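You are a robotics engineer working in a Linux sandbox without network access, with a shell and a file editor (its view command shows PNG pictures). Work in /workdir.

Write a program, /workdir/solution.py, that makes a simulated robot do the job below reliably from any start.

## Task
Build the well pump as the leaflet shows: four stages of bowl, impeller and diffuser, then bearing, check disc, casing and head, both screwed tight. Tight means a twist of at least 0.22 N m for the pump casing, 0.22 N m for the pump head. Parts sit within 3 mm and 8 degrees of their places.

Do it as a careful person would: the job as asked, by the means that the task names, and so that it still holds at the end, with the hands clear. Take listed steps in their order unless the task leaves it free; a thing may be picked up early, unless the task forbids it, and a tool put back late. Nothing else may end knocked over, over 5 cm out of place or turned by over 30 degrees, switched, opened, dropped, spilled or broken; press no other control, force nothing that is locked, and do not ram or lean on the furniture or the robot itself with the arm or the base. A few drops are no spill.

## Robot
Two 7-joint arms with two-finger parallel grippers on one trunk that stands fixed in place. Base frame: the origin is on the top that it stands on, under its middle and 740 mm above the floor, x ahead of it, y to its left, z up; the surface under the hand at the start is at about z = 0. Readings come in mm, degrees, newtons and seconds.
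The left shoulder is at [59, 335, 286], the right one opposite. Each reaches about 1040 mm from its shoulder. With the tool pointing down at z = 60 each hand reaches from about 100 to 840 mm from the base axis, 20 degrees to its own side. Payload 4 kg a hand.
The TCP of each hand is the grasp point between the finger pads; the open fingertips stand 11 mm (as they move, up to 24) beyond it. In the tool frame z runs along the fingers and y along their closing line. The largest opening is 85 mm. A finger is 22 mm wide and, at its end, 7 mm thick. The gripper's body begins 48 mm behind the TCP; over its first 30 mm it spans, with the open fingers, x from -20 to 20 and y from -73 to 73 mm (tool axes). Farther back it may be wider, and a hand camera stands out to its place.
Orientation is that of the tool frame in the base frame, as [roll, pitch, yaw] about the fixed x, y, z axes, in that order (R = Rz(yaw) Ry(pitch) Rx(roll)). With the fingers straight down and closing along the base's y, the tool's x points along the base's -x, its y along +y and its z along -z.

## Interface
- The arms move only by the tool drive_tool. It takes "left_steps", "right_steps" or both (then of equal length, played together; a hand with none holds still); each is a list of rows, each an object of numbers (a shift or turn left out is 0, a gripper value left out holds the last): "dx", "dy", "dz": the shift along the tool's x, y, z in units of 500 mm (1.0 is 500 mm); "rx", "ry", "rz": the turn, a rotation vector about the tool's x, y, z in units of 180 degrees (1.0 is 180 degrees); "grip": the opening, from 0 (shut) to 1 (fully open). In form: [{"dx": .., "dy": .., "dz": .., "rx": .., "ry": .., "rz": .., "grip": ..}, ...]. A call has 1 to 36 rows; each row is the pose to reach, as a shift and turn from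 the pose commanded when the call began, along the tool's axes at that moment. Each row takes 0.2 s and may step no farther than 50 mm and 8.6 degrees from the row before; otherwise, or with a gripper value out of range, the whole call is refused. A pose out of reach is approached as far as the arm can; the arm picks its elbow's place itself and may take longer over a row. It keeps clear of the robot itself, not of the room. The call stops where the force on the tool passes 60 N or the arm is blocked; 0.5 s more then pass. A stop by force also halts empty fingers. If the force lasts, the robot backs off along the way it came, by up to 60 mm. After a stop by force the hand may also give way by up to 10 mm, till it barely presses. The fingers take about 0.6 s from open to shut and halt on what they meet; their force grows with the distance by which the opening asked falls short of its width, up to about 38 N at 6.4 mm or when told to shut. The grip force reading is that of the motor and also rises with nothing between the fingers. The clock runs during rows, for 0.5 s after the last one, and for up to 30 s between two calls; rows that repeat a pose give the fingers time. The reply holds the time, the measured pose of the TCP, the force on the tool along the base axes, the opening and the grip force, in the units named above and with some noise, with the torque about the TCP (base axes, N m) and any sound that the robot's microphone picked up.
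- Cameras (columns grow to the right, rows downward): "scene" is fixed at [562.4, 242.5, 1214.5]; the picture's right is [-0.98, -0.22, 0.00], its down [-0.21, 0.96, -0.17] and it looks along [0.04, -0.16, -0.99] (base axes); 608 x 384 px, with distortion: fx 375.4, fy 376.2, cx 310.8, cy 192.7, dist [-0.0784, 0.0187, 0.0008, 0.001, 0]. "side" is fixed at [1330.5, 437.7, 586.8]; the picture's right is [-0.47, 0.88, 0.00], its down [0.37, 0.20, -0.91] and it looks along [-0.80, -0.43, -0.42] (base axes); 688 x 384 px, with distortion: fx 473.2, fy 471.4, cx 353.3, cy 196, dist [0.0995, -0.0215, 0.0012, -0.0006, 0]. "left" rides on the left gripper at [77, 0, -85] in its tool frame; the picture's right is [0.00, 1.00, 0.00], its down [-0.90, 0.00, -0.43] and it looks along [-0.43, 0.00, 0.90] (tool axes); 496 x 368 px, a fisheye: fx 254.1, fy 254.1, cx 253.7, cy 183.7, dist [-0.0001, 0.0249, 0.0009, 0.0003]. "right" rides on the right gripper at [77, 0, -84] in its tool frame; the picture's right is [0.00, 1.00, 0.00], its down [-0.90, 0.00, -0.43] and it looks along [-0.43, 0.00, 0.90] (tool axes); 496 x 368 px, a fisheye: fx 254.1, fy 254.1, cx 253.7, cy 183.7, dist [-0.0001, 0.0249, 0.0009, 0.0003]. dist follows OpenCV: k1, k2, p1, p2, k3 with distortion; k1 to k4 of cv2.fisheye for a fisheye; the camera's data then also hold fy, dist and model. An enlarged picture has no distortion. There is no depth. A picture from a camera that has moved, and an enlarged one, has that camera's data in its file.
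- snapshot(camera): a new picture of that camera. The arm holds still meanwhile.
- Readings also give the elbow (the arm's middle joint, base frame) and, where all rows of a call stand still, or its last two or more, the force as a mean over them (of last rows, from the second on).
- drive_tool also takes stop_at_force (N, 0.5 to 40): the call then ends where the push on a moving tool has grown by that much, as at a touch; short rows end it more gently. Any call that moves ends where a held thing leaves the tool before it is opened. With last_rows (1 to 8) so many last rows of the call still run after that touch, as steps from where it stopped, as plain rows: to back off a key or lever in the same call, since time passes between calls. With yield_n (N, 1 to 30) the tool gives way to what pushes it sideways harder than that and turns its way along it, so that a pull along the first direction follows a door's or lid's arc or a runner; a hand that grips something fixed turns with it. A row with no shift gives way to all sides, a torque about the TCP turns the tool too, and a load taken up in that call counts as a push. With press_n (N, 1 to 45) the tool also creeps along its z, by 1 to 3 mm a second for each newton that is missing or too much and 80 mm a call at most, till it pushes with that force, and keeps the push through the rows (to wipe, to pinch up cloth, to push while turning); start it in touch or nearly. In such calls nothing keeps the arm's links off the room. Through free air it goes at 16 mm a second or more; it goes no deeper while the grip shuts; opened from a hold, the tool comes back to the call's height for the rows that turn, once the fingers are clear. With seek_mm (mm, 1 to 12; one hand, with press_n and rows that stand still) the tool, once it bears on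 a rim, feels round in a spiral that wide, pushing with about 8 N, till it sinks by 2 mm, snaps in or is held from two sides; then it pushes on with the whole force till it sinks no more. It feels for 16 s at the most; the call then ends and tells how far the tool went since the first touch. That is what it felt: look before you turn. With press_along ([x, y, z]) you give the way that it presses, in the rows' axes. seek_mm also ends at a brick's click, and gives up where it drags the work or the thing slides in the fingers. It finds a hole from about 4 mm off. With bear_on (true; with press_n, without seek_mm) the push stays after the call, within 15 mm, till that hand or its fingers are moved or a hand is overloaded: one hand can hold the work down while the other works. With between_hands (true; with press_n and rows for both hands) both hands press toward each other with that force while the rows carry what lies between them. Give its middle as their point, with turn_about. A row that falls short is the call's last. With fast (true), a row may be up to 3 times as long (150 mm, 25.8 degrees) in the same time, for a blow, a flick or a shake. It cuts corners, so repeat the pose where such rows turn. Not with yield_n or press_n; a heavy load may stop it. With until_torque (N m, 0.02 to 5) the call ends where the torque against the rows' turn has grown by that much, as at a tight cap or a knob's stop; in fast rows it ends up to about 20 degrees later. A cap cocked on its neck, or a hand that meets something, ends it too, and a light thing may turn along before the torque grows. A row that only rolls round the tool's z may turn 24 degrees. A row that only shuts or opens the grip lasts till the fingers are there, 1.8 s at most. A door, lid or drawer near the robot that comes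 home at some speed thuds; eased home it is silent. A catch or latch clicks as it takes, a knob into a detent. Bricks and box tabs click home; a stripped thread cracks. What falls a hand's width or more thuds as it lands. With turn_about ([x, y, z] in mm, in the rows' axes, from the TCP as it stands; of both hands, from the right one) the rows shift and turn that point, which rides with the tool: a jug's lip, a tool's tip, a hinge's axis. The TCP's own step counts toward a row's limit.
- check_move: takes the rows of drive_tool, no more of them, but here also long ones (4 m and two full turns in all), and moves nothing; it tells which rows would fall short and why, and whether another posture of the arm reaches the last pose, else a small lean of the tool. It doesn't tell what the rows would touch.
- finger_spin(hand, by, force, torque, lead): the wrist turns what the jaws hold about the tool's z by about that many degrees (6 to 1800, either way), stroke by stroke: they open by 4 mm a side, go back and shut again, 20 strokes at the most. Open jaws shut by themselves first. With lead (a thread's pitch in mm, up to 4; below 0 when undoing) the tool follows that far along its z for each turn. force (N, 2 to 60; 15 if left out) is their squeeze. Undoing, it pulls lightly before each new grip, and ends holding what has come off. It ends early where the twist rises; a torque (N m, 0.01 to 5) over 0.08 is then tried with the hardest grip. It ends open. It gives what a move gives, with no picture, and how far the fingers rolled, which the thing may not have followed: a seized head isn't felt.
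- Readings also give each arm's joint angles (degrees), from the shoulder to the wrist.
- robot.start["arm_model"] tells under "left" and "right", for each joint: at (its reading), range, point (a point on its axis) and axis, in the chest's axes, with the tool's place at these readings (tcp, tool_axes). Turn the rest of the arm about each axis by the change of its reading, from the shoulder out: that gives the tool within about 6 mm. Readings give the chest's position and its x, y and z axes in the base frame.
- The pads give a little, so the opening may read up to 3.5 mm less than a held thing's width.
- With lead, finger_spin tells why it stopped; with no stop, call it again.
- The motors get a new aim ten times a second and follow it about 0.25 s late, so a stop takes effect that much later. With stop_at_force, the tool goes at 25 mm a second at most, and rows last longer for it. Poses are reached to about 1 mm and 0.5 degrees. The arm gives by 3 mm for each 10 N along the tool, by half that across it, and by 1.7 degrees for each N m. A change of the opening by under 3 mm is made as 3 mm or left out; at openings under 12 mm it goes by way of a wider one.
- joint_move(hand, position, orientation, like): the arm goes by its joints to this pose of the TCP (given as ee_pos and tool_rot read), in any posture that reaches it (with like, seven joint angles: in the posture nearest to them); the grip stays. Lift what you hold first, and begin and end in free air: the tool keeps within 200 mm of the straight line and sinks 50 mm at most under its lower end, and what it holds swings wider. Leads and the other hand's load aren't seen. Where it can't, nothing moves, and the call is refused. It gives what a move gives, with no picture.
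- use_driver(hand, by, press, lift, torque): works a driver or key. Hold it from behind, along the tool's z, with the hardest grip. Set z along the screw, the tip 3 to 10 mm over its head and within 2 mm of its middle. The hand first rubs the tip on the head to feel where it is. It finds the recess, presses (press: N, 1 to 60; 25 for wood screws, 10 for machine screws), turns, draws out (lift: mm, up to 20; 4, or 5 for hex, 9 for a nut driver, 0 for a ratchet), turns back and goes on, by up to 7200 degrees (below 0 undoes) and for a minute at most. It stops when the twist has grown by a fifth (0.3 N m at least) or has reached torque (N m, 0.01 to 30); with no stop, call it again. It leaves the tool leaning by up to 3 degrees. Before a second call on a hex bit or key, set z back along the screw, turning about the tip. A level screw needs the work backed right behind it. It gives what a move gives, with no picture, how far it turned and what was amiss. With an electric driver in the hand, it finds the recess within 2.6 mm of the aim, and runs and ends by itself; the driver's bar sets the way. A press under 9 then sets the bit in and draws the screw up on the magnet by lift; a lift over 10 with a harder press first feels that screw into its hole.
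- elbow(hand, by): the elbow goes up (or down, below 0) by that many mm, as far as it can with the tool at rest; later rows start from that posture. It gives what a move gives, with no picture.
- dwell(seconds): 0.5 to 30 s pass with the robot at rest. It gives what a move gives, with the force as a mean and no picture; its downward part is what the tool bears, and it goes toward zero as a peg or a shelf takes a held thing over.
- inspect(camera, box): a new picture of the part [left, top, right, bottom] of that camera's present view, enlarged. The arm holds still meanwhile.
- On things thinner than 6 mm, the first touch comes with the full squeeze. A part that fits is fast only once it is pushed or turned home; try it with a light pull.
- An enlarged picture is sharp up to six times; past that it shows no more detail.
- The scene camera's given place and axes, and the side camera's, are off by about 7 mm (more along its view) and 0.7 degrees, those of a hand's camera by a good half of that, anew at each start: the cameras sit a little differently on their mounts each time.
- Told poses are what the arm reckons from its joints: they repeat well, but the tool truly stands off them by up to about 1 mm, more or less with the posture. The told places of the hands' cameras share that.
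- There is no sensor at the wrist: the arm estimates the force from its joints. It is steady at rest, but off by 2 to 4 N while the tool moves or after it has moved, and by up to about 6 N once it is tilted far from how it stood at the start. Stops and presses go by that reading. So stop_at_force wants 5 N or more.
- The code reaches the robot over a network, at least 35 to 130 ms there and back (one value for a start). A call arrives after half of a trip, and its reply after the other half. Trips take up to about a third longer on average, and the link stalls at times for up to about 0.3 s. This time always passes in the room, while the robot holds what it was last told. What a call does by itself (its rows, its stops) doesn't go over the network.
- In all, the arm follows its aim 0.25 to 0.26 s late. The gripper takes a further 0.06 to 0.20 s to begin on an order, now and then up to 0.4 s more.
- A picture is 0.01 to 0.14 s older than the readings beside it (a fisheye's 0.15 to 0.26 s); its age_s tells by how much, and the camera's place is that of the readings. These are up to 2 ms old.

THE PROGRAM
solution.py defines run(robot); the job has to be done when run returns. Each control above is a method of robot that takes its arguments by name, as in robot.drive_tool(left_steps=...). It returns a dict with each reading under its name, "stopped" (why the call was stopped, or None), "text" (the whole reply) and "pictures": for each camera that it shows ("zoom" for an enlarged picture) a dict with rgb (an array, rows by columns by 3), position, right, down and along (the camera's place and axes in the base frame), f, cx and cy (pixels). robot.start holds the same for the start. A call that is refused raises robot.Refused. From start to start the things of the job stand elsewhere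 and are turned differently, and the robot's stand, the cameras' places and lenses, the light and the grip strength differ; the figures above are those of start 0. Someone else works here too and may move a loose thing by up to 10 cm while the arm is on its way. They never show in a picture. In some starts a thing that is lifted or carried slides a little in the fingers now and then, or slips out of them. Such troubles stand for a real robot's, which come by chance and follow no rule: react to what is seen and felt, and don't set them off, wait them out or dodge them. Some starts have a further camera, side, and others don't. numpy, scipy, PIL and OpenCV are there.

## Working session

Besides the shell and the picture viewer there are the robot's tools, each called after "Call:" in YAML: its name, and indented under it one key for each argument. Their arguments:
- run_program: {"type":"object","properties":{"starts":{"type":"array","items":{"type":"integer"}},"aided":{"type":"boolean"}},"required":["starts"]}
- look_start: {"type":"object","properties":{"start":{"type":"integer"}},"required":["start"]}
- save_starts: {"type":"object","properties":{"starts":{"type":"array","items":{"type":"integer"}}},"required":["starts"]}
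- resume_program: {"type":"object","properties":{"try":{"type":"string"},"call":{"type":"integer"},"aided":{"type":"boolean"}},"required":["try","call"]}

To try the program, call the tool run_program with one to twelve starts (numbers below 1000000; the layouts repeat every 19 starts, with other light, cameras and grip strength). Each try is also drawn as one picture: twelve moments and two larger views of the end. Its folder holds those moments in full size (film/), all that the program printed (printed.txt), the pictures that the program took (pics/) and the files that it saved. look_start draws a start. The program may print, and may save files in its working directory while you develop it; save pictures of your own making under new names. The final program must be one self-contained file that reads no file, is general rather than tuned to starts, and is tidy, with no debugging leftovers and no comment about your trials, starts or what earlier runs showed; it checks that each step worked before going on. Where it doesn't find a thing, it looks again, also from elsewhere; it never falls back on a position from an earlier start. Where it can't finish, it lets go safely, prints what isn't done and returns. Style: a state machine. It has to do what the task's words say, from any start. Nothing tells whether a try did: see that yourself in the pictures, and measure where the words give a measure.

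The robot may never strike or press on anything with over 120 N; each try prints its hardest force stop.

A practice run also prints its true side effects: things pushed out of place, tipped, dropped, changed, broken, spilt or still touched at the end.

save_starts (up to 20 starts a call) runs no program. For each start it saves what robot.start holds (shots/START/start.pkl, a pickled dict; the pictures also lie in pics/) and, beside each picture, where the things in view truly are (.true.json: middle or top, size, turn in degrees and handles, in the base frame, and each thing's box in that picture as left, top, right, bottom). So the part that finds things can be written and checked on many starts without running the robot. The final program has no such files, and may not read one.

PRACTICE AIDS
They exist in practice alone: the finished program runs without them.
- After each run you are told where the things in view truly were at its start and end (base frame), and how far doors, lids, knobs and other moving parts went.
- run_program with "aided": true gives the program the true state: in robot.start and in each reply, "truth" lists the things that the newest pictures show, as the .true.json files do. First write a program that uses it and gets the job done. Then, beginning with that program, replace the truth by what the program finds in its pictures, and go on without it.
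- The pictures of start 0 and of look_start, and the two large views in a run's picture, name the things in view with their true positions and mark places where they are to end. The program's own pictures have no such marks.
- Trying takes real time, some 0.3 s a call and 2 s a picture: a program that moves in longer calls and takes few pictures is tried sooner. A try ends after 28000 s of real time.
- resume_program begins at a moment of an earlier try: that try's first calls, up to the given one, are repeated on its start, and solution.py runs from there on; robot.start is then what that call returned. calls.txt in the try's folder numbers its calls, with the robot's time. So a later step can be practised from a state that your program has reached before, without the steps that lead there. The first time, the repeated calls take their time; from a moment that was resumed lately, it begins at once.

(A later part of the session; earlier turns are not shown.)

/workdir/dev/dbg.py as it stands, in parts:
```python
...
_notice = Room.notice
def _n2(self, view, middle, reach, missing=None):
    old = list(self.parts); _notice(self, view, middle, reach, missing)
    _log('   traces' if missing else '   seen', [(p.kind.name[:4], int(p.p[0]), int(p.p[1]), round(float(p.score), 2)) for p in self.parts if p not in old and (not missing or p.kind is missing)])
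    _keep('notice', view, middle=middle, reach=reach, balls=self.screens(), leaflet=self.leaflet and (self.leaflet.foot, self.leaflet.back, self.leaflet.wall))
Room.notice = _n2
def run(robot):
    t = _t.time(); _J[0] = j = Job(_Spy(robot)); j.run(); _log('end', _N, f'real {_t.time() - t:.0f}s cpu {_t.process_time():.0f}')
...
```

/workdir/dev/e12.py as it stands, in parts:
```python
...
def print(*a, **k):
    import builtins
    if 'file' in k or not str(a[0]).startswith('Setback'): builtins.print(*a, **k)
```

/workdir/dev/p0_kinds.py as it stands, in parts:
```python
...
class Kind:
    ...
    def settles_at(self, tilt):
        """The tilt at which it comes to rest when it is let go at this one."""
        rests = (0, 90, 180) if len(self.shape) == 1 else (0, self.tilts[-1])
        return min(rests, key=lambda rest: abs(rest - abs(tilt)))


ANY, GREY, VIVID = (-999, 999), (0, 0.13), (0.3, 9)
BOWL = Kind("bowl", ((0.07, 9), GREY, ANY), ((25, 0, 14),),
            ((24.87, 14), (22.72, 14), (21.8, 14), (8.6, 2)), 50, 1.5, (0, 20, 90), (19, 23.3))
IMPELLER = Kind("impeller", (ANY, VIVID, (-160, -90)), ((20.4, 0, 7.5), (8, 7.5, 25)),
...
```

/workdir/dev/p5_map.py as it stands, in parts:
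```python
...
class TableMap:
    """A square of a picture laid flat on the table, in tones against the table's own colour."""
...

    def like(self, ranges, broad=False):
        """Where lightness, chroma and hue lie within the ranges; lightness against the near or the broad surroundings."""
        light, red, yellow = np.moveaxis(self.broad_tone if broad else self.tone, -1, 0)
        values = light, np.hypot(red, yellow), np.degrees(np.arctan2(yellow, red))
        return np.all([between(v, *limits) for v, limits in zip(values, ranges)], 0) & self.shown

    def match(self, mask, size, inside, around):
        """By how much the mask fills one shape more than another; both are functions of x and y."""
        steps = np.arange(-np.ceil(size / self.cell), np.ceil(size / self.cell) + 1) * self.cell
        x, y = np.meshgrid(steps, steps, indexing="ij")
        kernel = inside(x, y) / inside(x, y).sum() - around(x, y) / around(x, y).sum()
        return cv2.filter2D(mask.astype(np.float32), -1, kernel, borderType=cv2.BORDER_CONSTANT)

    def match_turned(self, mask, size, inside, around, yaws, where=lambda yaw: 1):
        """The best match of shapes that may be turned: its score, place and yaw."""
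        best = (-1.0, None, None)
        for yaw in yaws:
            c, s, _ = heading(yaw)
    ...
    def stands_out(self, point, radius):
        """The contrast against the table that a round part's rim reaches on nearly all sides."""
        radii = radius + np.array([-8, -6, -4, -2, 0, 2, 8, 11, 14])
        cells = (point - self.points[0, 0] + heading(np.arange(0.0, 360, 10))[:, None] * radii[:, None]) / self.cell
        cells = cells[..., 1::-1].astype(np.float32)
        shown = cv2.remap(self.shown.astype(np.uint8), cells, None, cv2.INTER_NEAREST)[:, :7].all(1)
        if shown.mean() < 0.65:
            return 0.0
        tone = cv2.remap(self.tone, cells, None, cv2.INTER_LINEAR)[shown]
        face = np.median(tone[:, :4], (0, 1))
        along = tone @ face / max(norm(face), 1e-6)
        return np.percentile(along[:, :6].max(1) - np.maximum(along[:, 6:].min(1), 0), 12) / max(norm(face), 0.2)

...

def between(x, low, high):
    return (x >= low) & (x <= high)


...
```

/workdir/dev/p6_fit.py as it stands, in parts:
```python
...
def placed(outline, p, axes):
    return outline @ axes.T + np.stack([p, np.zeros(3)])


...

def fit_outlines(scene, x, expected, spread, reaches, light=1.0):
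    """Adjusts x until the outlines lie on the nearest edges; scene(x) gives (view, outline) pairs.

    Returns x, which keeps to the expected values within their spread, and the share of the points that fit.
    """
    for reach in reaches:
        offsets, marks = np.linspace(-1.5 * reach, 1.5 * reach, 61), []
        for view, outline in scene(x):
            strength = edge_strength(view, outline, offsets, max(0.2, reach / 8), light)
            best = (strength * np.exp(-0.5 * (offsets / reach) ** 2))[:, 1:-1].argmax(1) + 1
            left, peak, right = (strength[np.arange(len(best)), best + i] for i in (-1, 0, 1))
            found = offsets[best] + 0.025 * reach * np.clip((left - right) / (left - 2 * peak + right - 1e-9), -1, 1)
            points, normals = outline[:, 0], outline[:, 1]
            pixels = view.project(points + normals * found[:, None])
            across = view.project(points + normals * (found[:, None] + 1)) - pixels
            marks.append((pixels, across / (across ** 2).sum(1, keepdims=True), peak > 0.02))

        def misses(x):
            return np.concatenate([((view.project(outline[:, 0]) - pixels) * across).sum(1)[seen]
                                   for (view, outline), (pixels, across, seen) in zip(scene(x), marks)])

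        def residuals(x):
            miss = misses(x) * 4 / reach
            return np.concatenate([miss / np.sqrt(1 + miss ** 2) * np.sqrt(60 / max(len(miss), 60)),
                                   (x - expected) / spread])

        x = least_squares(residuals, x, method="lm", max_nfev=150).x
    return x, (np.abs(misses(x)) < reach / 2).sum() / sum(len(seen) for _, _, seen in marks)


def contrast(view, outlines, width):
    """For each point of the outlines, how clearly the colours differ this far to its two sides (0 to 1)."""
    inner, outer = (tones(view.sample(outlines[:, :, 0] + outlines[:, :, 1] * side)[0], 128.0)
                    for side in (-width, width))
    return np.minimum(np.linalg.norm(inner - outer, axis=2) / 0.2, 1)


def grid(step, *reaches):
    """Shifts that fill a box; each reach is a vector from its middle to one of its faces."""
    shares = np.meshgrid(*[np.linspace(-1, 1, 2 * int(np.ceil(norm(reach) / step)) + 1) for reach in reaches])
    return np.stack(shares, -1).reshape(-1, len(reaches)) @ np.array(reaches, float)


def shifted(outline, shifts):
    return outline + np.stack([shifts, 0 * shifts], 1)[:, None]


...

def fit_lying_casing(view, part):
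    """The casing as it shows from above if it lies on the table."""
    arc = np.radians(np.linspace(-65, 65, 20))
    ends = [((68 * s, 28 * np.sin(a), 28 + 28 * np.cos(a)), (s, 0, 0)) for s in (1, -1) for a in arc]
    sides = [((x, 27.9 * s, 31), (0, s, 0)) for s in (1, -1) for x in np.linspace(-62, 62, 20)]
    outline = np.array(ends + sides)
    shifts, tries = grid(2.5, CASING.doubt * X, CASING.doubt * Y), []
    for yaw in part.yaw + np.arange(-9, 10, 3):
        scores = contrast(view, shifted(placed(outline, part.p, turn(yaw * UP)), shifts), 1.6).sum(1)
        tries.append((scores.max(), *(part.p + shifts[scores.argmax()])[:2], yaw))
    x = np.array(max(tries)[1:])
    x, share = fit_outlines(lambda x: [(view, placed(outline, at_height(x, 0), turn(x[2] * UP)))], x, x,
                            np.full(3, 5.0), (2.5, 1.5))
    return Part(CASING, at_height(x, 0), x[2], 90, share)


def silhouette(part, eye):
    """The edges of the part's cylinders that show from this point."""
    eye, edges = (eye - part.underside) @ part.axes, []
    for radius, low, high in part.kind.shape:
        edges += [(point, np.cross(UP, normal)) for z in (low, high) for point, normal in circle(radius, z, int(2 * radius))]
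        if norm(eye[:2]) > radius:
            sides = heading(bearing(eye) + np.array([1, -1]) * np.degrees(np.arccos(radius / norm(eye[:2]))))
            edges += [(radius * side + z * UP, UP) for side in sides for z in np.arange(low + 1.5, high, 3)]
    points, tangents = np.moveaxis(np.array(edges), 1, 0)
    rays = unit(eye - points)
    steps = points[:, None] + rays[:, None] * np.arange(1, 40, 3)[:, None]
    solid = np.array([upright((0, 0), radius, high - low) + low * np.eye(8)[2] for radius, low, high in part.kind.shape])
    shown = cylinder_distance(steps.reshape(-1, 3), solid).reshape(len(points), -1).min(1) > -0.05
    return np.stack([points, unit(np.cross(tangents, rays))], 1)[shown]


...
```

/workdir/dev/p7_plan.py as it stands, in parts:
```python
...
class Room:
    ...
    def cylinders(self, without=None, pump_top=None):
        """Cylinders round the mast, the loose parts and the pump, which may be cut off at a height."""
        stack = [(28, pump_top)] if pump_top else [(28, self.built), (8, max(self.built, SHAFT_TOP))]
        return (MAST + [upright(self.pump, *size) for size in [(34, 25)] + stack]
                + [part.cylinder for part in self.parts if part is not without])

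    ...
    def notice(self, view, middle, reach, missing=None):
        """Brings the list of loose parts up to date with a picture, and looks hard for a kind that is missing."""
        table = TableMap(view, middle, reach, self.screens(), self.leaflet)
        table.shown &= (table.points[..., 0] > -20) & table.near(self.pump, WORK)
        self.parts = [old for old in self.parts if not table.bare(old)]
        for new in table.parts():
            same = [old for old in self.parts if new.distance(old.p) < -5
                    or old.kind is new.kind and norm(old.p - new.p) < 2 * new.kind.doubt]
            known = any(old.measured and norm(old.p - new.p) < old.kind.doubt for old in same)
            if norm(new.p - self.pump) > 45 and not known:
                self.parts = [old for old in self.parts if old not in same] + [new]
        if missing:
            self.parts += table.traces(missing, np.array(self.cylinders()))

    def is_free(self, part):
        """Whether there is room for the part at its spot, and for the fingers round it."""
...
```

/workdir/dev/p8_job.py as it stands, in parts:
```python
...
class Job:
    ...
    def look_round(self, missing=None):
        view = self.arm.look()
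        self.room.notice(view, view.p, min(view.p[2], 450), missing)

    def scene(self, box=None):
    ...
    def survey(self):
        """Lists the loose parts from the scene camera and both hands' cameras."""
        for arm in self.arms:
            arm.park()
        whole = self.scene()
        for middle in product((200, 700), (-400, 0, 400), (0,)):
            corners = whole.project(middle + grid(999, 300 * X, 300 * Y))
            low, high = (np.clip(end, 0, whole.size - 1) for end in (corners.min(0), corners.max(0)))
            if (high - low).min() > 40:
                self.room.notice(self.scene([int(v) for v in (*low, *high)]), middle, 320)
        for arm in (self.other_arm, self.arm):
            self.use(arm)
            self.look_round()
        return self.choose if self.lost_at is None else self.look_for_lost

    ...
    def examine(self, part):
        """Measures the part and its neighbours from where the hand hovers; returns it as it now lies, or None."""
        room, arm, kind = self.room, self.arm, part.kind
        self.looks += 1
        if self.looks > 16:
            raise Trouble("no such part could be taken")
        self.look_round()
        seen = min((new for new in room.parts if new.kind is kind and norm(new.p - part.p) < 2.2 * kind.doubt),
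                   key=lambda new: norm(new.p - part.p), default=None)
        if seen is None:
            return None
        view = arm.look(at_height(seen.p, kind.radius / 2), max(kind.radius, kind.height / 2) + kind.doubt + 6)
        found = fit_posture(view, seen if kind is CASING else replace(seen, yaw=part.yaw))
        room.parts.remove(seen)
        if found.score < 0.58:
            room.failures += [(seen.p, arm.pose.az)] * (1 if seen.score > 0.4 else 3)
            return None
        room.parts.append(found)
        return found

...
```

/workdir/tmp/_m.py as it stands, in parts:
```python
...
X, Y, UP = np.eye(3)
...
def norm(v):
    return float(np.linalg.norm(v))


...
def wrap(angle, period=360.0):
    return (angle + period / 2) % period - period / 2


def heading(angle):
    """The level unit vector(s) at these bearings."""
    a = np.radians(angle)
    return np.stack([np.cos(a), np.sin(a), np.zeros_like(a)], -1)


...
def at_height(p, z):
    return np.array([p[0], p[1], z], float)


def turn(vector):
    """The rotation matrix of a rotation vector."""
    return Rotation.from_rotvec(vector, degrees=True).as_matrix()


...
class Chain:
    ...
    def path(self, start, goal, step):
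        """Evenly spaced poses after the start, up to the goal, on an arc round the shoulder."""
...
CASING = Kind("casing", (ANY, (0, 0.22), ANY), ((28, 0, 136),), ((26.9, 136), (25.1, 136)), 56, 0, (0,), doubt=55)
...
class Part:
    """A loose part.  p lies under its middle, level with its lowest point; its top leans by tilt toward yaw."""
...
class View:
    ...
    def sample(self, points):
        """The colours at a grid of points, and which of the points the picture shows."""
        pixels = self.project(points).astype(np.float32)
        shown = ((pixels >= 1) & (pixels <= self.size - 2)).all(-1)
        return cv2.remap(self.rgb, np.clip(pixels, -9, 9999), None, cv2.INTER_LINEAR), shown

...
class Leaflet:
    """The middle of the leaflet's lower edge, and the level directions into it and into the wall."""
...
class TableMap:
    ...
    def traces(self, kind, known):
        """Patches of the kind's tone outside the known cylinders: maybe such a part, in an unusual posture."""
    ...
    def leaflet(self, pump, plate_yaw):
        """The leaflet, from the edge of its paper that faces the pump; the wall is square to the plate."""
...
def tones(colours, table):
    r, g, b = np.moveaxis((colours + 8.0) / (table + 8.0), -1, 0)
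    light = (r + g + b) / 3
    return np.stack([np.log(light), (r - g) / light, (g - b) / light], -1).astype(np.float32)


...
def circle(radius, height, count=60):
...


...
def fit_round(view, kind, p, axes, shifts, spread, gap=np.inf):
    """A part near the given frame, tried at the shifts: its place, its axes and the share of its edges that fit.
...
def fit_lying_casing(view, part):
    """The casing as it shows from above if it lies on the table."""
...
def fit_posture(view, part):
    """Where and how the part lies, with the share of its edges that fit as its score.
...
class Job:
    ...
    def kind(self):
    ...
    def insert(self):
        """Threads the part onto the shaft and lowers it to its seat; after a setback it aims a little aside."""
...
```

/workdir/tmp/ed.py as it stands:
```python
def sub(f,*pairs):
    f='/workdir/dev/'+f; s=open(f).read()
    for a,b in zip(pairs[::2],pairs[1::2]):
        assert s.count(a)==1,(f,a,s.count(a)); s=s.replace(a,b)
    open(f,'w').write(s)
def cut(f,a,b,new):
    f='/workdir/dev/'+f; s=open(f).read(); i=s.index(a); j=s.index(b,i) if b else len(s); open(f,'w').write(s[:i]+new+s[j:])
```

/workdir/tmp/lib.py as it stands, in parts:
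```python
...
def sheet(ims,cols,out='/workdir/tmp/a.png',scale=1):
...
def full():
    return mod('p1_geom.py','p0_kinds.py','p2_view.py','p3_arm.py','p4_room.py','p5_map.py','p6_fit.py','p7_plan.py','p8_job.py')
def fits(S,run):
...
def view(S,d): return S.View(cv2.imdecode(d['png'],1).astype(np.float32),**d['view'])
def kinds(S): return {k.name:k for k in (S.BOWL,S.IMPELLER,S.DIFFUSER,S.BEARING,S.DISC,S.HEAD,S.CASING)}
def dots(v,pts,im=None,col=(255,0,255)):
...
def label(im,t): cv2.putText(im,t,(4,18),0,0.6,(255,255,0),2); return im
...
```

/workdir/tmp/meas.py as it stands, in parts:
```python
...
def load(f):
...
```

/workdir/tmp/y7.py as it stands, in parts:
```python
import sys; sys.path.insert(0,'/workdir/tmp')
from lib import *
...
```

```bash
cd /workdir && cat tmp/y7.py; cat tmp/y3.py; python3 - <<'E'
import sys; sys.path.insert(0,'/workdir/tmp')
from ed import *
sub('p6_fit.py','''        offsets, marks = np.linspace(-1.5 * reach, 1.5 * reach, 61), []
''','''        offsets, blur, marks = np.linspace(-1.5 * reach, 1.5 * reach, 61), max(0.2, reach / 8), []
        grain = max(0.02, 0.018 * light / blur)
''','offsets, max(0.2, reach / 8), light)','offsets, blur, light)','peak > 0.02))','peak > grain))')
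sub('p0_kinds.py','''ANY), ((25, 0, 14),),
                ((24.87, 14), (20.93''','''ANY), ((25, 3, 14), (21, 0, 3)),
                ((24.87, 14), (20.93''','''        rests = (0, 90, 180) if len(self.shape) == 1 else (0, self.tilts[-1])
''','''        rests = (0, 90, 180) if self.tilts[-1] == 90 else (0, self.tilts[-1])
''')
E
```

```text
import sys; sys.path.insert(0,'/workdir/tmp')
from lib import *
S=full(); R=[d for d in pickle.load(open('/workdir/tmp/gm.pkl','rb')) if d['kind']=='casing']
for d in R: d['v']=view(S,d)
for C in (((26.9,136),(25.1,136)),((27.9,135.2),(27,136),(25.1,136)),((28,136),(26.9,136),(25.1,136)),((27.9,135),(25.1,136)),((27.9,135),(26.9,136),(25.1,136),(24.5,135)),((27.9,135.5),(27,136),(25.6,136),(25,135.3))):
    object.__setattr__(S.CASING,'circles',C); print(C)
    for tag in ('gauge','measure'):
        E=[]
        for d in R:
            if d['tag']==tag:
                n=S.fit_round(d['v'],S.CASING,d['p0'],d['axes0'],*d['args'][0]); E.append([*((n[0]-d['true'])@d['axes0']),n[2]*10])
        E=np.array(E); print('  ',tag,'mean',E.mean(0),'sd',E.std(0),'min',E.min(0),'max',E.max(0))
import sys; sys.path.insert(0,'/workdir/tmp')
from lib import *
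S=full(); K=kinds(S); R=[]
import glob,os
for r in sorted(glob.glob('/workdir/runs/034_*')):
    for d in fits(S,os.path.basename(r)):
        if d['tag'] in('gauge','measure'):
            k=K[d['kind']]; p=d['out'][0]; c=[np.array(t['centre'])-[0,0,k.height/2] for t in d['truth'] if k.name in t['name']]
            c=min(c,key=lambda c:np.linalg.norm(c-p)) if c else None
            if c is not None and np.linalg.norm(c-p)<12: d['true']=c; R.append(d)
pickle.dump(R,open('/workdir/tmp/gm.pkl','wb'))
for tag in('gauge','measure'):
    for n in K:
        D=[d for d in R if d['tag']==tag and d['kind']==n]; e=np.array([d['out'][0][2]-d['true'][2] for d in D]); e0=np.array([d['p0'][2]-d['true'][2] for d in D])
        print(tag,n,len(D),'fit z err',np.percentile(e,[0,10,50,90,100]),'prior',np.percentile(e0,[0,10,50,90,100]),'share',np.percentile([d['out'][2]*100 for d in D],[0,10,50]))
```

```bash
cd /workdir && cat > tmp/z7.py <<'E'
import sys; sys.path.insert(0,'/workdir/tmp')
from lib import *
S=full(); K=kinds(S); R=pickle.load(open('/workdir/tmp/gm.pkl','rb'))
for tag in ('gauge','measure'):
    for n,k in K.items():
        E=[];F=[]
        for d in R:
            if d['tag']==tag and d['kind']==n:
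                a=list(d['args'][0]); v=view(S,d)
                if tag=='measure' and k is S.DISC: a[1]=(2,2,1,.05,.05)
                r=S.fit_round(v,k,d['p0'],d['axes0'],*a); E.append([*((r[0]-d['true'])@d['axes0']),r[2]*100])
        E=np.array(E); print(tag,n,len(E),'mean',E.mean(0)[:3],'min',E.min(0),'max',E.max(0)[:3],'share',np.percentile(E[:,3],[10,50]),flush=True)
E
cat > tmp/z8.py <<'E'
import sys; sys.path.insert(0,'/workdir/tmp')
from lib import *
S=full(); K=kinds(S); D=pickle.load(open('/workdir/tmp/post.pkl','rb')); out=[]
for i,d in enumerate(D):
    if not d['truth']: continue
    t=d['t']
    if t and t['tilt']==0 and d['out'][3]>0.86 and i%4: continue
    r=S.fit_posture(view(S,d),S.Part(K[d['kind']],d['p0'],d['yaw0'])); d['new']=(r.p,r.yaw,r.tilt,r.score); out.append(d)
pickle.dump(out,open('/workdir/tmp/post2.pkl','wb'))
E
cat > tmp/z9.py <<'E'
import sys; sys.path.insert(0,'/workdir/tmp')
from lib import *
from collections import defaultdict
D=pickle.load(open('/workdir/tmp/post2.pkl','rb')); G=defaultdict(list)
for d in D: G[d['kind'],d['t'] and round(d['t']['tilt']/15)*15].append(d)
for k in sorted(G,key=str):
    g=G[k]; sc=np.array([d['new'][3] for d in g])
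    if k[1] is None: print(k,len(g),'scores',np.sort(sc)[::-1][:12]*100); continue
    e=np.array([np.linalg.norm((d['new'][0]-d['t']['centre'])[:2]) for d in g]); te=np.array([abs(d['new'][2]-d['t']['tilt']) for d in g])
    print(k,len(g),'score',np.percentile(sc*100,[0,10,50]),'err',np.percentile(e,[50,90,100]),'tilt err>15:',(te>15).sum())
E
(time python3 tmp/z7.py) > tmp/z7.out 2>&1 & (time python3 tmp/z8.py) 2>&1 | tail -4; python3 tmp/z9.py; wait; cat tmp/z7.out
```

```text
real	2m32.260s
user	2m27.669s
sys	0m3.844s
('bearing', 0) 6 score [96.2 96.7 98.3] err [1.2 1.4 1.6] tilt err>15: 0
('bearing', 90) 2 score [96.3 96.3 96.5] err [1.1 1.1 1.1] tilt err>15: 0
('bearing', None) 1 scores [68.9]
('bowl', 0) 25 score [65.9 96.8 98.8] err [1.3 2.2 5. ] tilt err>15: 0
('bowl', 165) 1 score [97.3 97.3 97.3] err [0.9 0.9 0.9] tilt err>15: 0
('bowl', 180) 5 score [ 99.2  99.5 100. ] err [1.7 1.9 1.9] tilt err>15: 0
('bowl', None) 55 scores [81.9 81.8 78.2 70.2 65.  64.5 60.8 60.2 51.7 45.7 42.9 38.5]
('casing', 90) 41 score [26.2 57.5 71.2] err [1.3 2.1 6.3] tilt err>15: 0
('casing', None) 2 scores [52.5 48.1]
('check disc', 0) 5 score [97.5 97.5 98.1] err [0.9 1.8 1.9] tilt err>15: 0
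('check disc', 60) 1 score [67.8 67.8 67.8] err [7.9 7.9 7.9] tilt err>15: 1
('diffuser', 0) 52 score [72.8 81.1 85.4] err [1.2 1.9 2.8] tilt err>15: 0
('diffuser', 180) 3 score [86.  86.1 86.5] err [1.1 2.1 2.4] tilt err>15: 0
('diffuser', 90) 11 score [50.4 78.  87.1] err [1.1 2.6 3.9] tilt err>15: 0
('diffuser', None) 12 scores [71.9 71.5 66.1 64.  62.6 60.9 57.  55.  47.5 38.4 27.5 25.2]
('head', 0) 14 score [70.  71.  82.5] err [0.7 1.8 2.3] tilt err>15: 0
('head', None) 2 scores [46.4 10.7]
('impeller', 0) 28 score [86.1 93.1 97.2] err [1.1 1.8 2.3] tilt err>15: 0
('impeller', 120) 29 score [77.6 78.6 79.8] err [ 1.1  2.2 29.1] tilt err>15: 2
('impeller', 180) 3 score [69.  69.5 71.6] err [2.4 4.1 4.5] tilt err>15: 0
gauge bowl 48 mean [-0.3 -0.2 -0.2] min [-2.2 -1.3 -1.7 40. ] max [2.2 1.5 0.9] share [80.3 87.3]
gauge impeller 97 mean [-0.1 -0.1 -0.3] min [-2.5 -1.5 -3.8 55.3] max [2.3 1.5 1. ] share [76.2 85.1]
gauge diffuser 48 mean [-0.1 -0.2 -0.6] min [-2.8 -1.6 -3.2 71.1] max [2.3 1.  0.3] share [73.3 80. ]
gauge bearing 12 mean [-0.   0.  -0.1] min [-1.4 -0.5 -0.8 85.8] max [1.1 1.5 0.6] share [91.4 94.4]
gauge check disc 14 mean [ 0.3  0.  -0.3] min [-1.3 -1.7 -1.  64.7] max [1.4 1.3 0.4] share [65.5 67.3]
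gauge head 12 mean [0.1 0.1 1. ] min [-0.9 -0.9  0.2 70.8] max [1.3 0.8 1.5] share [72.7 77.1]
gauge casing 16 mean [-0.6 -0.1 -0.3] min [-2.7 -1.1 -1.7 53.9] max [1.  0.8 1.2] share [57.2 64.7]
measure bowl 48 mean [-0.2 -0.2 -0.1] min [-2.  -1.5 -0.8 46.7] max [1.4 1.7 0.9] share [74.2 80.6]
measure impeller 48 mean [ 0.2 -0.1  0.3] min [-2.3 -1.7 -0.8 57.3] max [1.9 1.6 2.5] share [66.5 73. ]
measure diffuser 48 mean [-0.1 -0.1 -0.3] min [-2.7 -1.6 -1.3 68.9] max [2.3 1.9 0.8] share [73.7 82.5]
measure bearing 12 mean [-0.   0.1  0. ] min [-1.5 -0.5 -0.7 93.3] max [1.3 1.  0.5] share [96.3 98.3]
measure check disc 19 mean [0.3 0.2 0.9] min [-1.8 -0.9 -0.  56.8] max [2.1 1.2 2.7] share [59.5 65.1]
measure head 24 mean [-0.1  0.1  0.5] min [-1.5 -0.7 -0.3 65. ] max [1.3 1.1 1.2] share [66.  73.8]
measure casing 28 mean [-0.1  0.1 -0.1] min [-1.9 -1.3 -1.1 55.6] max [2.4 1.3 1.1] share [64.1 74.4]

real	1m2.775s
user	0m58.989s
sys	0m2.287s
```

```bash
cd /workdir && python3 - <<'E'
import sys; sys.path.insert(0,'/workdir/tmp')
from ed import *
sub('p6_fit.py','spread, reaches, light=1.0):','spread, reaches, light=1.0, least_blur=0.2):','max(0.2, reach / 8), []','max(least_blur, reach / 8), []',
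'np.full(3, 5.0), (2.5, 1.5))','np.full(3, 5.0), (2.5, 1.5), least_blur=0.5)')
E
cat > tmp/z10.py <<'E'
import sys; sys.path.insert(0,'/workdir/tmp')
from lib import *
S=full(); K=kinds(S); D=pickle.load(open('/workdir/tmp/post2.pkl','rb'))
sel=[d for d in D if d['kind']!='casing' and (d['t'] is None and d['new'][3]>0.56 or d['t'] and (d['new'][3]<0.7 or abs(d['new'][2]-d['t']['tilt'])>15))]
ims=[]
for d in sel[:30]:
    v=view(S,d); P=S.Part(K[d['kind']],*d['new'][:3]); im=dots(v,P.placed(S.silhouette(P,v.p))[:,0])
    ims.append(label(cv2.resize(im,(270,270)),f"{d['run'][9:]} {d['kind'][:4]} {d['new'][2]:.0f} {d['new'][3]:.2f} t{d['t'] and d['t']['tilt']}"))
print(len(sel)); sheet(ims,6)
sc=[]
for d in D:
    if d['kind']=='casing':
        r=S.fit_posture(view(S,d),S.Part(S.CASING,d['p0'],d['yaw0'])); sc.append((r.score*100,d['out'][3]*100,np.linalg.norm((r.p-d['t']['centre'])[:2]) if d['t'] else -1))
print(np.array(sorted(sc))[:14].T)
E
python3 tmp/z10.py
```

```text
22
[[40.  43.8 48.1 52.5 53.8 67.5 68.8 73.8 75.  75.  75.  76.2 76.2 76.2]
 [66.2 61.3 61.3 61.3 68.8 80.  72.5 78.8 80.  85.  86.2 77.5 83.8 90. ]
 [ 6.3  6.3 -1.  -1.   5.4  1.4  1.7  0.5  1.1  0.9  0.4  1.   1.4  0.5]]
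```

View /workdir/tmp/a.png

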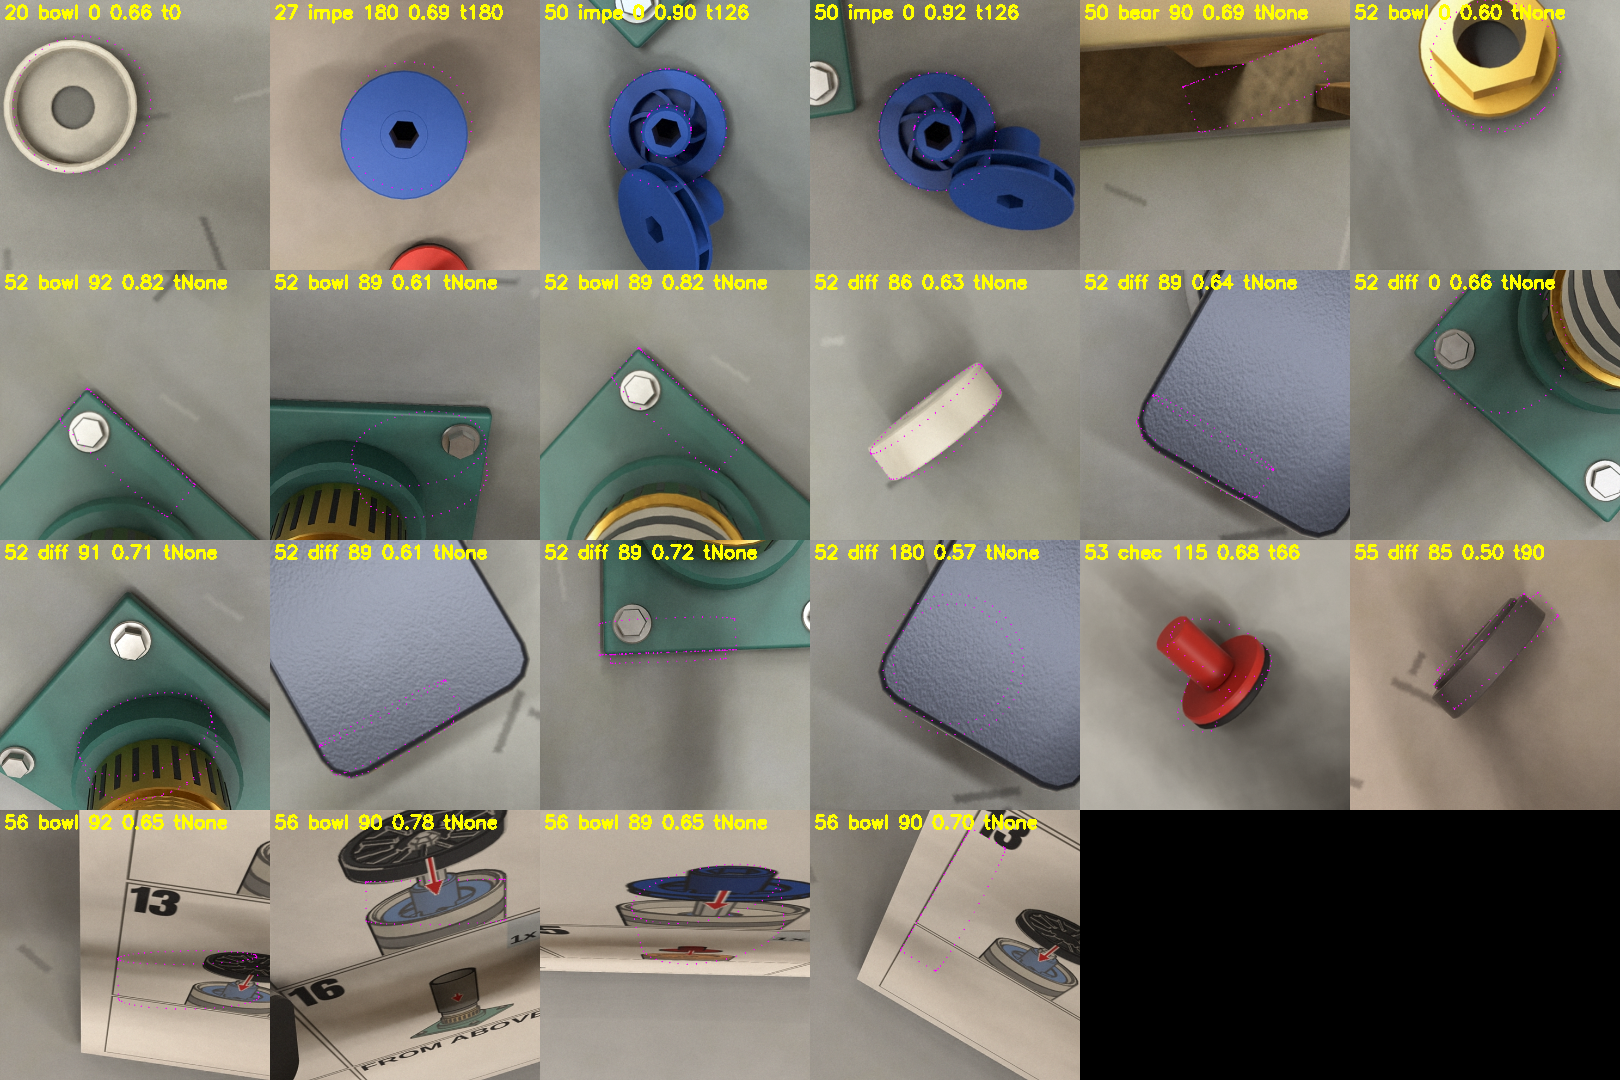

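```bash
cd /workdir && python3 - <<'E'
import sys; sys.path.insert(0,'/workdir/tmp')
from ed import *
cut('p5_map.py','    def like(self','    def match(self','''    def like(self, ranges, broad=False):
        """Where the map has such a tone; its lightness counts against the near or the broad surroundings."""
        return has_tone(self.broad_tone if broad else self.tone, ranges) & self.shown

    def bears_out(self, part):
        """How much of the part, where it is thought to lie, has the tone of its kind."""
        radius, low, high = part.kind.shape[0]
        points = part.placed(np.vstack([circle(0.8 * radius, z) for z in (low + 3, high - 3)]))[:, 0]
        rays = (points - self.view.p) * (self.view.p[2] - 10) / (self.view.p[2] - points[:, 2:])
        return has_tone(self.at(self.broad_tone, (self.view.p + rays)[None]), part.kind.tone).mean()

    def at(self, layer, points):
        """The values of a layer of the map at a grid of its points."""
        cells = ((points - self.points[0, 0]) / self.cell)[..., 1::-1]
        return cv2.remap(layer.astype(np.float32), cells.astype(np.float32), None, cv2.INTER_LINEAR)

''')
sub('p5_map.py','''        cells = (point - self.points[0, 0] + heading(np.arange(0.0, 360, 10))[:, None] * radii[:, None]) / self.cell
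        cells = cells[..., 1::-1].astype(np.float32)
        shown = cv2.remap(self.shown.astype(np.uint8), cells, None, cv2.INTER_NEAREST)[:, :7].all(1)
''','''        spokes = point + heading(np.arange(0.0, 360, 10))[:, None] * radii[:, None]
        shown = (self.at(self.shown, spokes)[:, :7] > 0.5).all(1)
''','cv2.remap(self.tone, cells, None, cv2.INTER_LINEAR)[shown]','self.at(self.tone, spokes)[shown]',
'''def between(x, low, high):''','''def has_tone(tone, ranges):
    """Where lightness, chroma and hue lie within the ranges."""
    light, red, yellow = np.moveaxis(tone, -1, 0)
    values = light, np.hypot(red, yellow), np.degrees(np.arctan2(yellow, red))
    return np.all([between(v, *limits) for v, limits in zip(values, ranges)], 0)


def between(x, low, high):''')
E
cat > tmp/z11.py <<'E'
import sys; sys.path.insert(0,'/workdir/tmp')
from lib import *
from collections import defaultdict
S=full(); K=kinds(S); D=pickle.load(open('/workdir/tmp/post2.pkl','rb')); G=defaultdict(list); cache={}
for d in D:
    if d['new'][3]<0.5: continue
    if d['run'] not in cache: cache={d['run']:[n for n in fits(S,d['run']) if n['tag']=='notice']}
    n=[n for n in cache[d['run']] if n['call']<d['call']][-1]; v=view(S,n)
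    M=S.TableMap(v,n['middle'],n['reach'],n['balls'],n['leaflet'] and S.Leaflet(*n['leaflet']))
    G[d['kind'],d['t'] and round(d['t']['tilt']/15)*15].append(M.bears_out(S.Part(K[d['kind']],*d['new'][:3]))*100)
for k in sorted(G,key=str): print(k,len(G[k]),np.sort(G[k])[:10] if k[1] is not None else np.sort(G[k])[::-1])
E
python3 tmp/z11.py
```

```text
('bearing', 0) 6 [100. 100. 100. 100. 100. 100.]
('bearing', 90) 2 [100. 100.]
('bearing', None) 1 [5.8]
('bowl', 0) 25 [0.  0.  0.  0.  0.  0.  0.  1.7 1.7 2.5]
('bowl', 165) 1 [100.]
('bowl', 180) 5 [100. 100. 100. 100. 100.]
('bowl', None) 9 [98.3 17.5 17.5 11.7  5.8  0.   0.   0.   0. ]
('casing', 90) 37 [100. 100. 100. 100. 100. 100. 100. 100. 100. 100.]
('casing', None) 1 [32.5]
('check disc', 0) 5 [100. 100. 100. 100. 100.]
('check disc', 60) 1 [90.]
('diffuser', 0) 52 [72.5 85.8 87.5 90.  96.7 96.7 97.5 97.5 97.5 97.5]
('diffuser', 180) 3 [100. 100. 100.]
('diffuser', 90) 11 [ 90.8 100.  100.  100.  100.  100.  100.  100.  100.  100. ]
('diffuser', None) 8 [14.2  2.5  2.5  0.   0.   0.   0.   0. ]
('head', 0) 14 [ 75. 100. 100. 100. 100. 100. 100. 100. 100. 100.]
('impeller', 0) 28 [100. 100. 100. 100. 100. 100. 100. 100. 100. 100.]
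('impeller', 120) 29 [100. 100. 100. 100. 100. 100. 100. 100. 100. 100.]
('impeller', 180) 3 [100. 100. 100.]
```

```bash
cd /workdir && python3 - <<'E'
import sys; sys.path.insert(0,'/workdir/tmp')
from ed import *
sub('p7_plan.py','''        """Brings the list of loose parts up to date with a picture, and looks hard for a kind that is missing."""
''','''        """Brings the list of loose parts up to date with a picture, looking hard for a missing kind; returns its map."""
''','''            self.parts += table.traces(missing, np.array(self.cylinders()))
''','''            self.parts += table.traces(missing, np.array(self.cylinders()))
        return table
''')
sub('p8_job.py','''        self.room.notice(view, view.p, min(view.p[2], 450), missing)
''','''        return self.room.notice(view, view.p, min(view.p[2], 450), missing)
''','''        self.look_round()
        seen = min(''','''        table = self.look_round()
        seen = min(''','''        if found.score < 0.58:
''','''        if found.score < 0.58 or found.score < 0.85 and table.bears_out(found) < 0.4:
''')
sub('dbg.py','''old = list(self.parts); _notice(self, view, middle, reach, missing)''','''old = list(self.parts); _tb = _notice(self, view, middle, reach, missing)''','''self.leaflet.back, self.leaflet.wall))
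''','''self.leaflet.back, self.leaflet.wall))
    return _tb
''')
E
cat > tmp/z10.py <<'E'
import sys; sys.path.insert(0,'/workdir/tmp')
from lib import *
S=full(); K=kinds(S); D=pickle.load(open('/workdir/tmp/post.pkl','rb')); ims=[]
for d in D:
    if d['kind']=='casing':
        v=view(S,d); P=S.fit_posture(v,S.Part(S.CASING,d['p0'],d['yaw0']))
        if P.score<0.77:
            im=dots(v,P.placed(S.silhouette(P,v.p))[:,0])
            ims.append(label(cv2.resize(im,(330,330)),f"{d['run'][:3]}/{d['run'][9:]} {P.tilt:.0f} {P.score:.2f} t{d['t'] and d['t']['tilt']}"))
print(len(ims)); sheet(ims[:20],5)
E
python3 tmp/z10.py
```

```text
15
```

View /workdir/tmp/a.png

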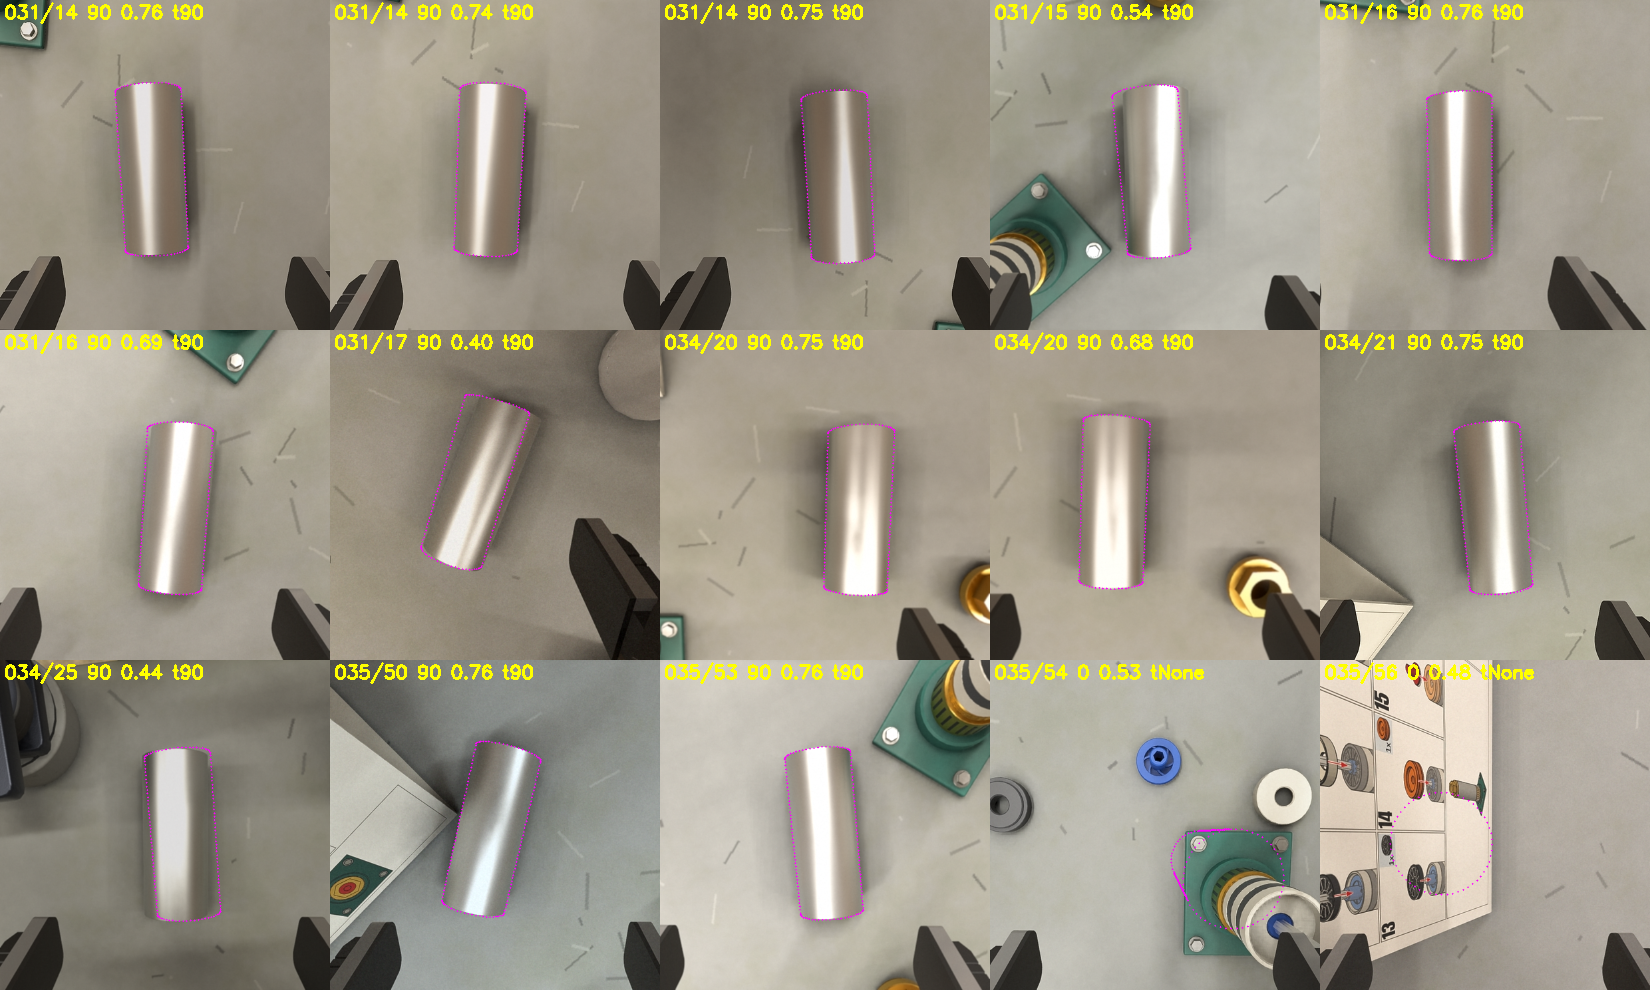

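```bash
cd /workdir && cat > tmp/z12.py <<'E'
import sys,time; sys.path.insert(0,'/workdir/tmp')
from lib import *
S=full(); K=kinds(S); D=[d for d in pickle.load(open('/workdir/tmp/post.pkl','rb')) if d['kind']=='casing']
from scipy.ndimage import gaussian_filter1d as g1
def flank(view,p,yaw):
    x,y=np.meshgrid(np.arange(-60,61,1.5),np.arange(-42,42.1,0.25),indexing='ij'); best=[]
    for a in yaw+np.arange(-6,6.1,0.4):
        ax=S.turn(a*S.UP); prof=S.tones(view.sample(p+np.dstack([x,y,0*x+31])@ax.T)[0],128.)
        prof=prof.mean(0)
        s=np.sqrt(np.linalg.norm(g1(prof,1.2,axis=0,order=1)-g1(prof,5,axis=0,order=1),axis=1))
        s=g1(s,1.5); n=223; sc=s[n:]*s[:-n]; i=sc.argmax(); best.append((sc[i],a,y[0,i]+n*.125))
    sc,a,o=max(best); return p+o*S.heading(a+90),a,sc
for d in D:
    v=view(S,d); P=S.fit_lying_casing(v,S.Part(S.CASING,d['p0'],d['yaw0'])); t=time.time(); p,a,sc=flank(v,P.p,P.yaw)
    if d['t']:
        c=np.array(d['t']['centre']); ax=S.turn(a*S.UP)
        print(d['run'],f'{P.score:.2f}',((P.p-c)@ax)[:2],f"{S.wrap(P.yaw-d['t']['yaw'],90):.1f}",'->',((p-c)@ax)[:2],f"{S.wrap(a-d['t']['yaw'],90):.1f} {sc*1000:.1f} {time.time()-t:.2f}")
    else: print('none',P.score,sc*1000)
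E
python3 tmp/z12.py
```

```text
031_start0 0.89 [1.1 1.2] 0.8 -> [1.1 1.3] 0.8 12.3 0.06
031_start0 0.88 [0.4 1.1] 0.3 -> [0.4 1.2] 0.3 10.6 0.06
031_start0 0.82 [1.4 0.7] 0.4 -> [1.4 0.8] 0.4 5.7 0.06
031_start12 0.94 [0.7 0.9] 0.2 -> [0.7 0.8] 0.2 29.4 0.06
031_start12 0.88 [1.6 0.4] 0.2 -> [1.6 0.3] 0.2 16.4 0.06
031_start14 0.82 [-0.2  0.9] 0.3 -> [-0.2  1. ] 0.3 14.6 0.06
031_start14 0.76 [-1.  -0.1] -0.2 -> [-1.  -0.2] -0.2 22.3 0.06
031_start14 0.74 [-0.4  0.3] 0.0 -> [-0.4  0.2] 0.0 20.9 0.06
031_start14 0.75 [-0.9  0.7] 0.2 -> [-0.9  0.6] 0.2 17.5 0.06
031_start15 0.54 [ 1.  -5.3] 3.1 -> [ 1.  -1.4] -0.9 5.7 0.06
031_start15 0.78 [-1.8 -1.7] -0.3 -> [-1.8 -1.6] -0.3 10.4 0.06
031_start16 0.76 [0.6 0.8] 0.1 -> [0.6 0.7] 0.1 10.6 0.06
031_start16 0.69 [0.5 1.7] 1.6 -> [0.5 0.5] -0.0 9.9 0.06
031_start17 0.40 [-0.8 -6.3] 4.2 -> [-0.8 -0.1] -0.6 7.5 0.06
034_start20 0.75 [-0.2  0.8] -0.1 -> [-0.2  1. ] 0.3 3.7 0.06
034_start20 0.68 [0.5 1.3] -0.7 -> [0.5 0.4] 0.1 6.1 0.06
034_start21 0.75 [-0.4  0.1] 0.2 -> [-0.4  0.2] 0.6 12.8 0.06
034_start21 0.86 [-1.6 -1.3] 0.5 -> [-1.6 -1.4] 0.1 8.1 0.06
034_start22 0.78 [ 0.6 -0.1] 0.0 -> [ 0.6 -0.5] 0.0 6.1 0.06
034_start23 0.99 [0.4 1.5] -0.1 -> [0.4 1.1] -0.1 20.7 0.06
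034_start24 0.91 [ 0.7 -0.3] -0.3 -> [ 0.7 -0.4] -0.3 11.8 0.06
034_start24 0.86 [-0.2 -0.3] -0.3 -> [-0.2 -0.4] -0.7 13.0 0.06
034_start25 0.82 [-0.1 -0.9] -0.5 -> [-0.1 -1. ] -0.5 7.4 0.06
034_start25 0.44 [-0.2 -6.3] 3.8 -> [-0.2  0.6] -0.2 7.1 0.06
034_start26 0.86 [-1.3  0.2] 0.4 -> [-1.3  0.3] 0.0 10.6 0.06
034_start27 0.93 [-0.8 -0.1] -0.4 -> [-0.8  0.1] 0.0 8.2 0.06
034_start28 0.84 [ 0.9 -0.8] 0.0 -> [ 0.9 -0.7] 0.0 10.6 0.06
034_start28 0.84 [-0.7 -1. ] -0.3 -> [-0.7 -1.1] 0.1 6.0 0.06
034_start29 0.82 [ 1.2 -1.6] -0.2 -> [ 1.2 -1.5] -0.2 5.6 0.06
034_start30 0.95 [-0.8  1.6] 0.7 -> [-0.8  1.7] 0.7 8.4 0.06
034_start32 0.81 [ 0.2 -0.7] -0.8 -> [ 0.2 -0.8] -0.8 7.1 0.06
035_start50 0.84 [-0.4 -1.9] 0.6 -> [-0.4 -2. ] 0.6 37.6 0.06
035_start50 0.84 [-1.6 -0.1] -0.3 -> [-1.6 -0.2] -0.3 16.8 0.06
035_start50 0.89 [-2.1 -0.2] -0.4 -> [-2.1 -0.3] -0.4 20.6 0.06
035_start50 0.91 [-1.3 -0.1] -0.4 -> [-1.3 -0.2] -0.4 19.7 0.06
035_start50 0.81 [-1.5 -0.2] -0.4 -> [-1.5 -0.3] -0.4 20.9 0.06
035_start50 0.90 [-1.4 -0.3] -0.3 -> [-1.4 -0.4] -0.3 20.8 0.06
035_start50 0.76 [-1.3 -0.2] -0.3 -> [-1.3 -0.4] -0.3 19.9 0.06
035_start50 0.81 [-1.4  0.1] -0.3 -> [-1.4 -0. ] -0.3 20.3 0.06
035_start53 0.84 [1.1 0.6] -0.2 -> [1.1 0.5] 0.2 7.7 0.06
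035_start53 0.76 [-0.3  0.4] -0.6 -> [-0.3  0.5] -0.6 6.2 0.06
none 0.4 9.056215
none 0.3625 14.495959
```

```bash
cd /workdir && python3 - <<'E'
import sys; sys.path.insert(0,'/workdir/tmp')
from ed import *
cut('p6_fit.py','def fit_lying_casing','def silhouette','''def flank_pair(view, p, yaw):
    """The best pair of sharp, straight edges for a casing that lies near p at this yaw: score, middle and yaw."""
    x, y = np.meshgrid(np.arange(-58, 59, 1.5), np.arange(-42, 42.1, 0.25), indexing="ij")
    profile = tones(view.sample(p + np.dstack([x, y, 0 * x + 31]) @ turn(yaw * UP).T)[0], 128.0).mean(0)
    sharp, soft = (gaussian_filter1d(profile, blur, axis=0, order=1) for blur in (1.2, 5.0))
    edges, apart = gaussian_filter1d(np.linalg.norm(sharp - soft, axis=1) ** 0.5, 1.5), 223
    scores = edges[apart:] * edges[:-apart]
    return scores.max(), *(p + (y[0, scores.argmax()] + apart / 8) * heading(yaw + 90))[:2], yaw


def fit_lying_casing(view, part):
    """The casing as it shows from above if it lies on the table."""
    arc = np.radians(np.linspace(-65, 65, 20))
    ends = [((68 * s, 28 * np.sin(a), 28 + 28 * np.cos(a)), (s, 0, 0)) for s in (1, -1) for a in arc]
    sides = [((x, 27.9 * s, 31), (0, s, 0)) for s in (1, -1) for x in np.linspace(-62, 62, 20)]
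    outline = np.array(ends + sides)
    shifts, tries = grid(2.5, CASING.doubt * X, CASING.doubt * Y), []
    for yaw in part.yaw + np.arange(-9, 10, 3):
        scores = contrast(view, shifted(placed(outline, part.p, turn(yaw * UP)), shifts), 1.6).sum(1)
        tries.append((scores.max(), *(part.p + shifts[scores.argmax()])[:2], yaw))
    _, *p, yaw = max(tries)
    _, *p, yaw = max(flank_pair(view, at_height(p, 0), yaw + askew) for askew in np.arange(-7, 7.1, 0.4))
    p, along = at_height(p, 0), heading(yaw)
    x, share = fit_outlines(lambda x: [(view, placed(outline, p + x[0] * along, turn(yaw * UP)))], np.zeros(1), 0, 5,
                            (2.5, 1.5), least_blur=0.5)
    return Part(CASING, p + x[0] * along, yaw, 90, share)


''')
E
cat > tmp/z12.py <<'E'
import sys,time; sys.path.insert(0,'/workdir/tmp')
from lib import *
S=full(); K=kinds(S); D=[d for d in pickle.load(open('/workdir/tmp/post.pkl','rb')) if d['kind']=='casing']; R=[]
for d in D:
    v=view(S,d); P=S.fit_posture(v,S.Part(S.CASING,d['p0'],d['yaw0']))
    if d['t']:
        c=np.array(d['t']['centre']); ax=S.turn(P.yaw*S.UP); R.append((P.score*100,*((P.p-c)@ax)[:2],S.wrap(P.yaw-d['t']['yaw'],90),P.tilt))
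    else: print('none',P.score)
R=np.array(sorted(R)); print(R[:8].T,np.abs(R).max(0))
E
python3 tmp/z12.py
```

```text
none 0.52520597
none 0.48099762
[[66.2 72.5 73.8 75.  75.  75.  76.2 76.2]
 [ 0.4 -0.  -1.3 -2.1 -0.9 -0.  -1.3 -0.4]
 [ 0.4 -0.3 -0.4  0.   0.4  0.9  0.1  0. ]
 [ 0.  -0.2 -0.4 -0.4  0.   0.2  0.2  0.4]
 [90.  90.  90.  90.  90.  90.  90.  90. ]] [98.8  2.1  1.9  1.  90. ]
```

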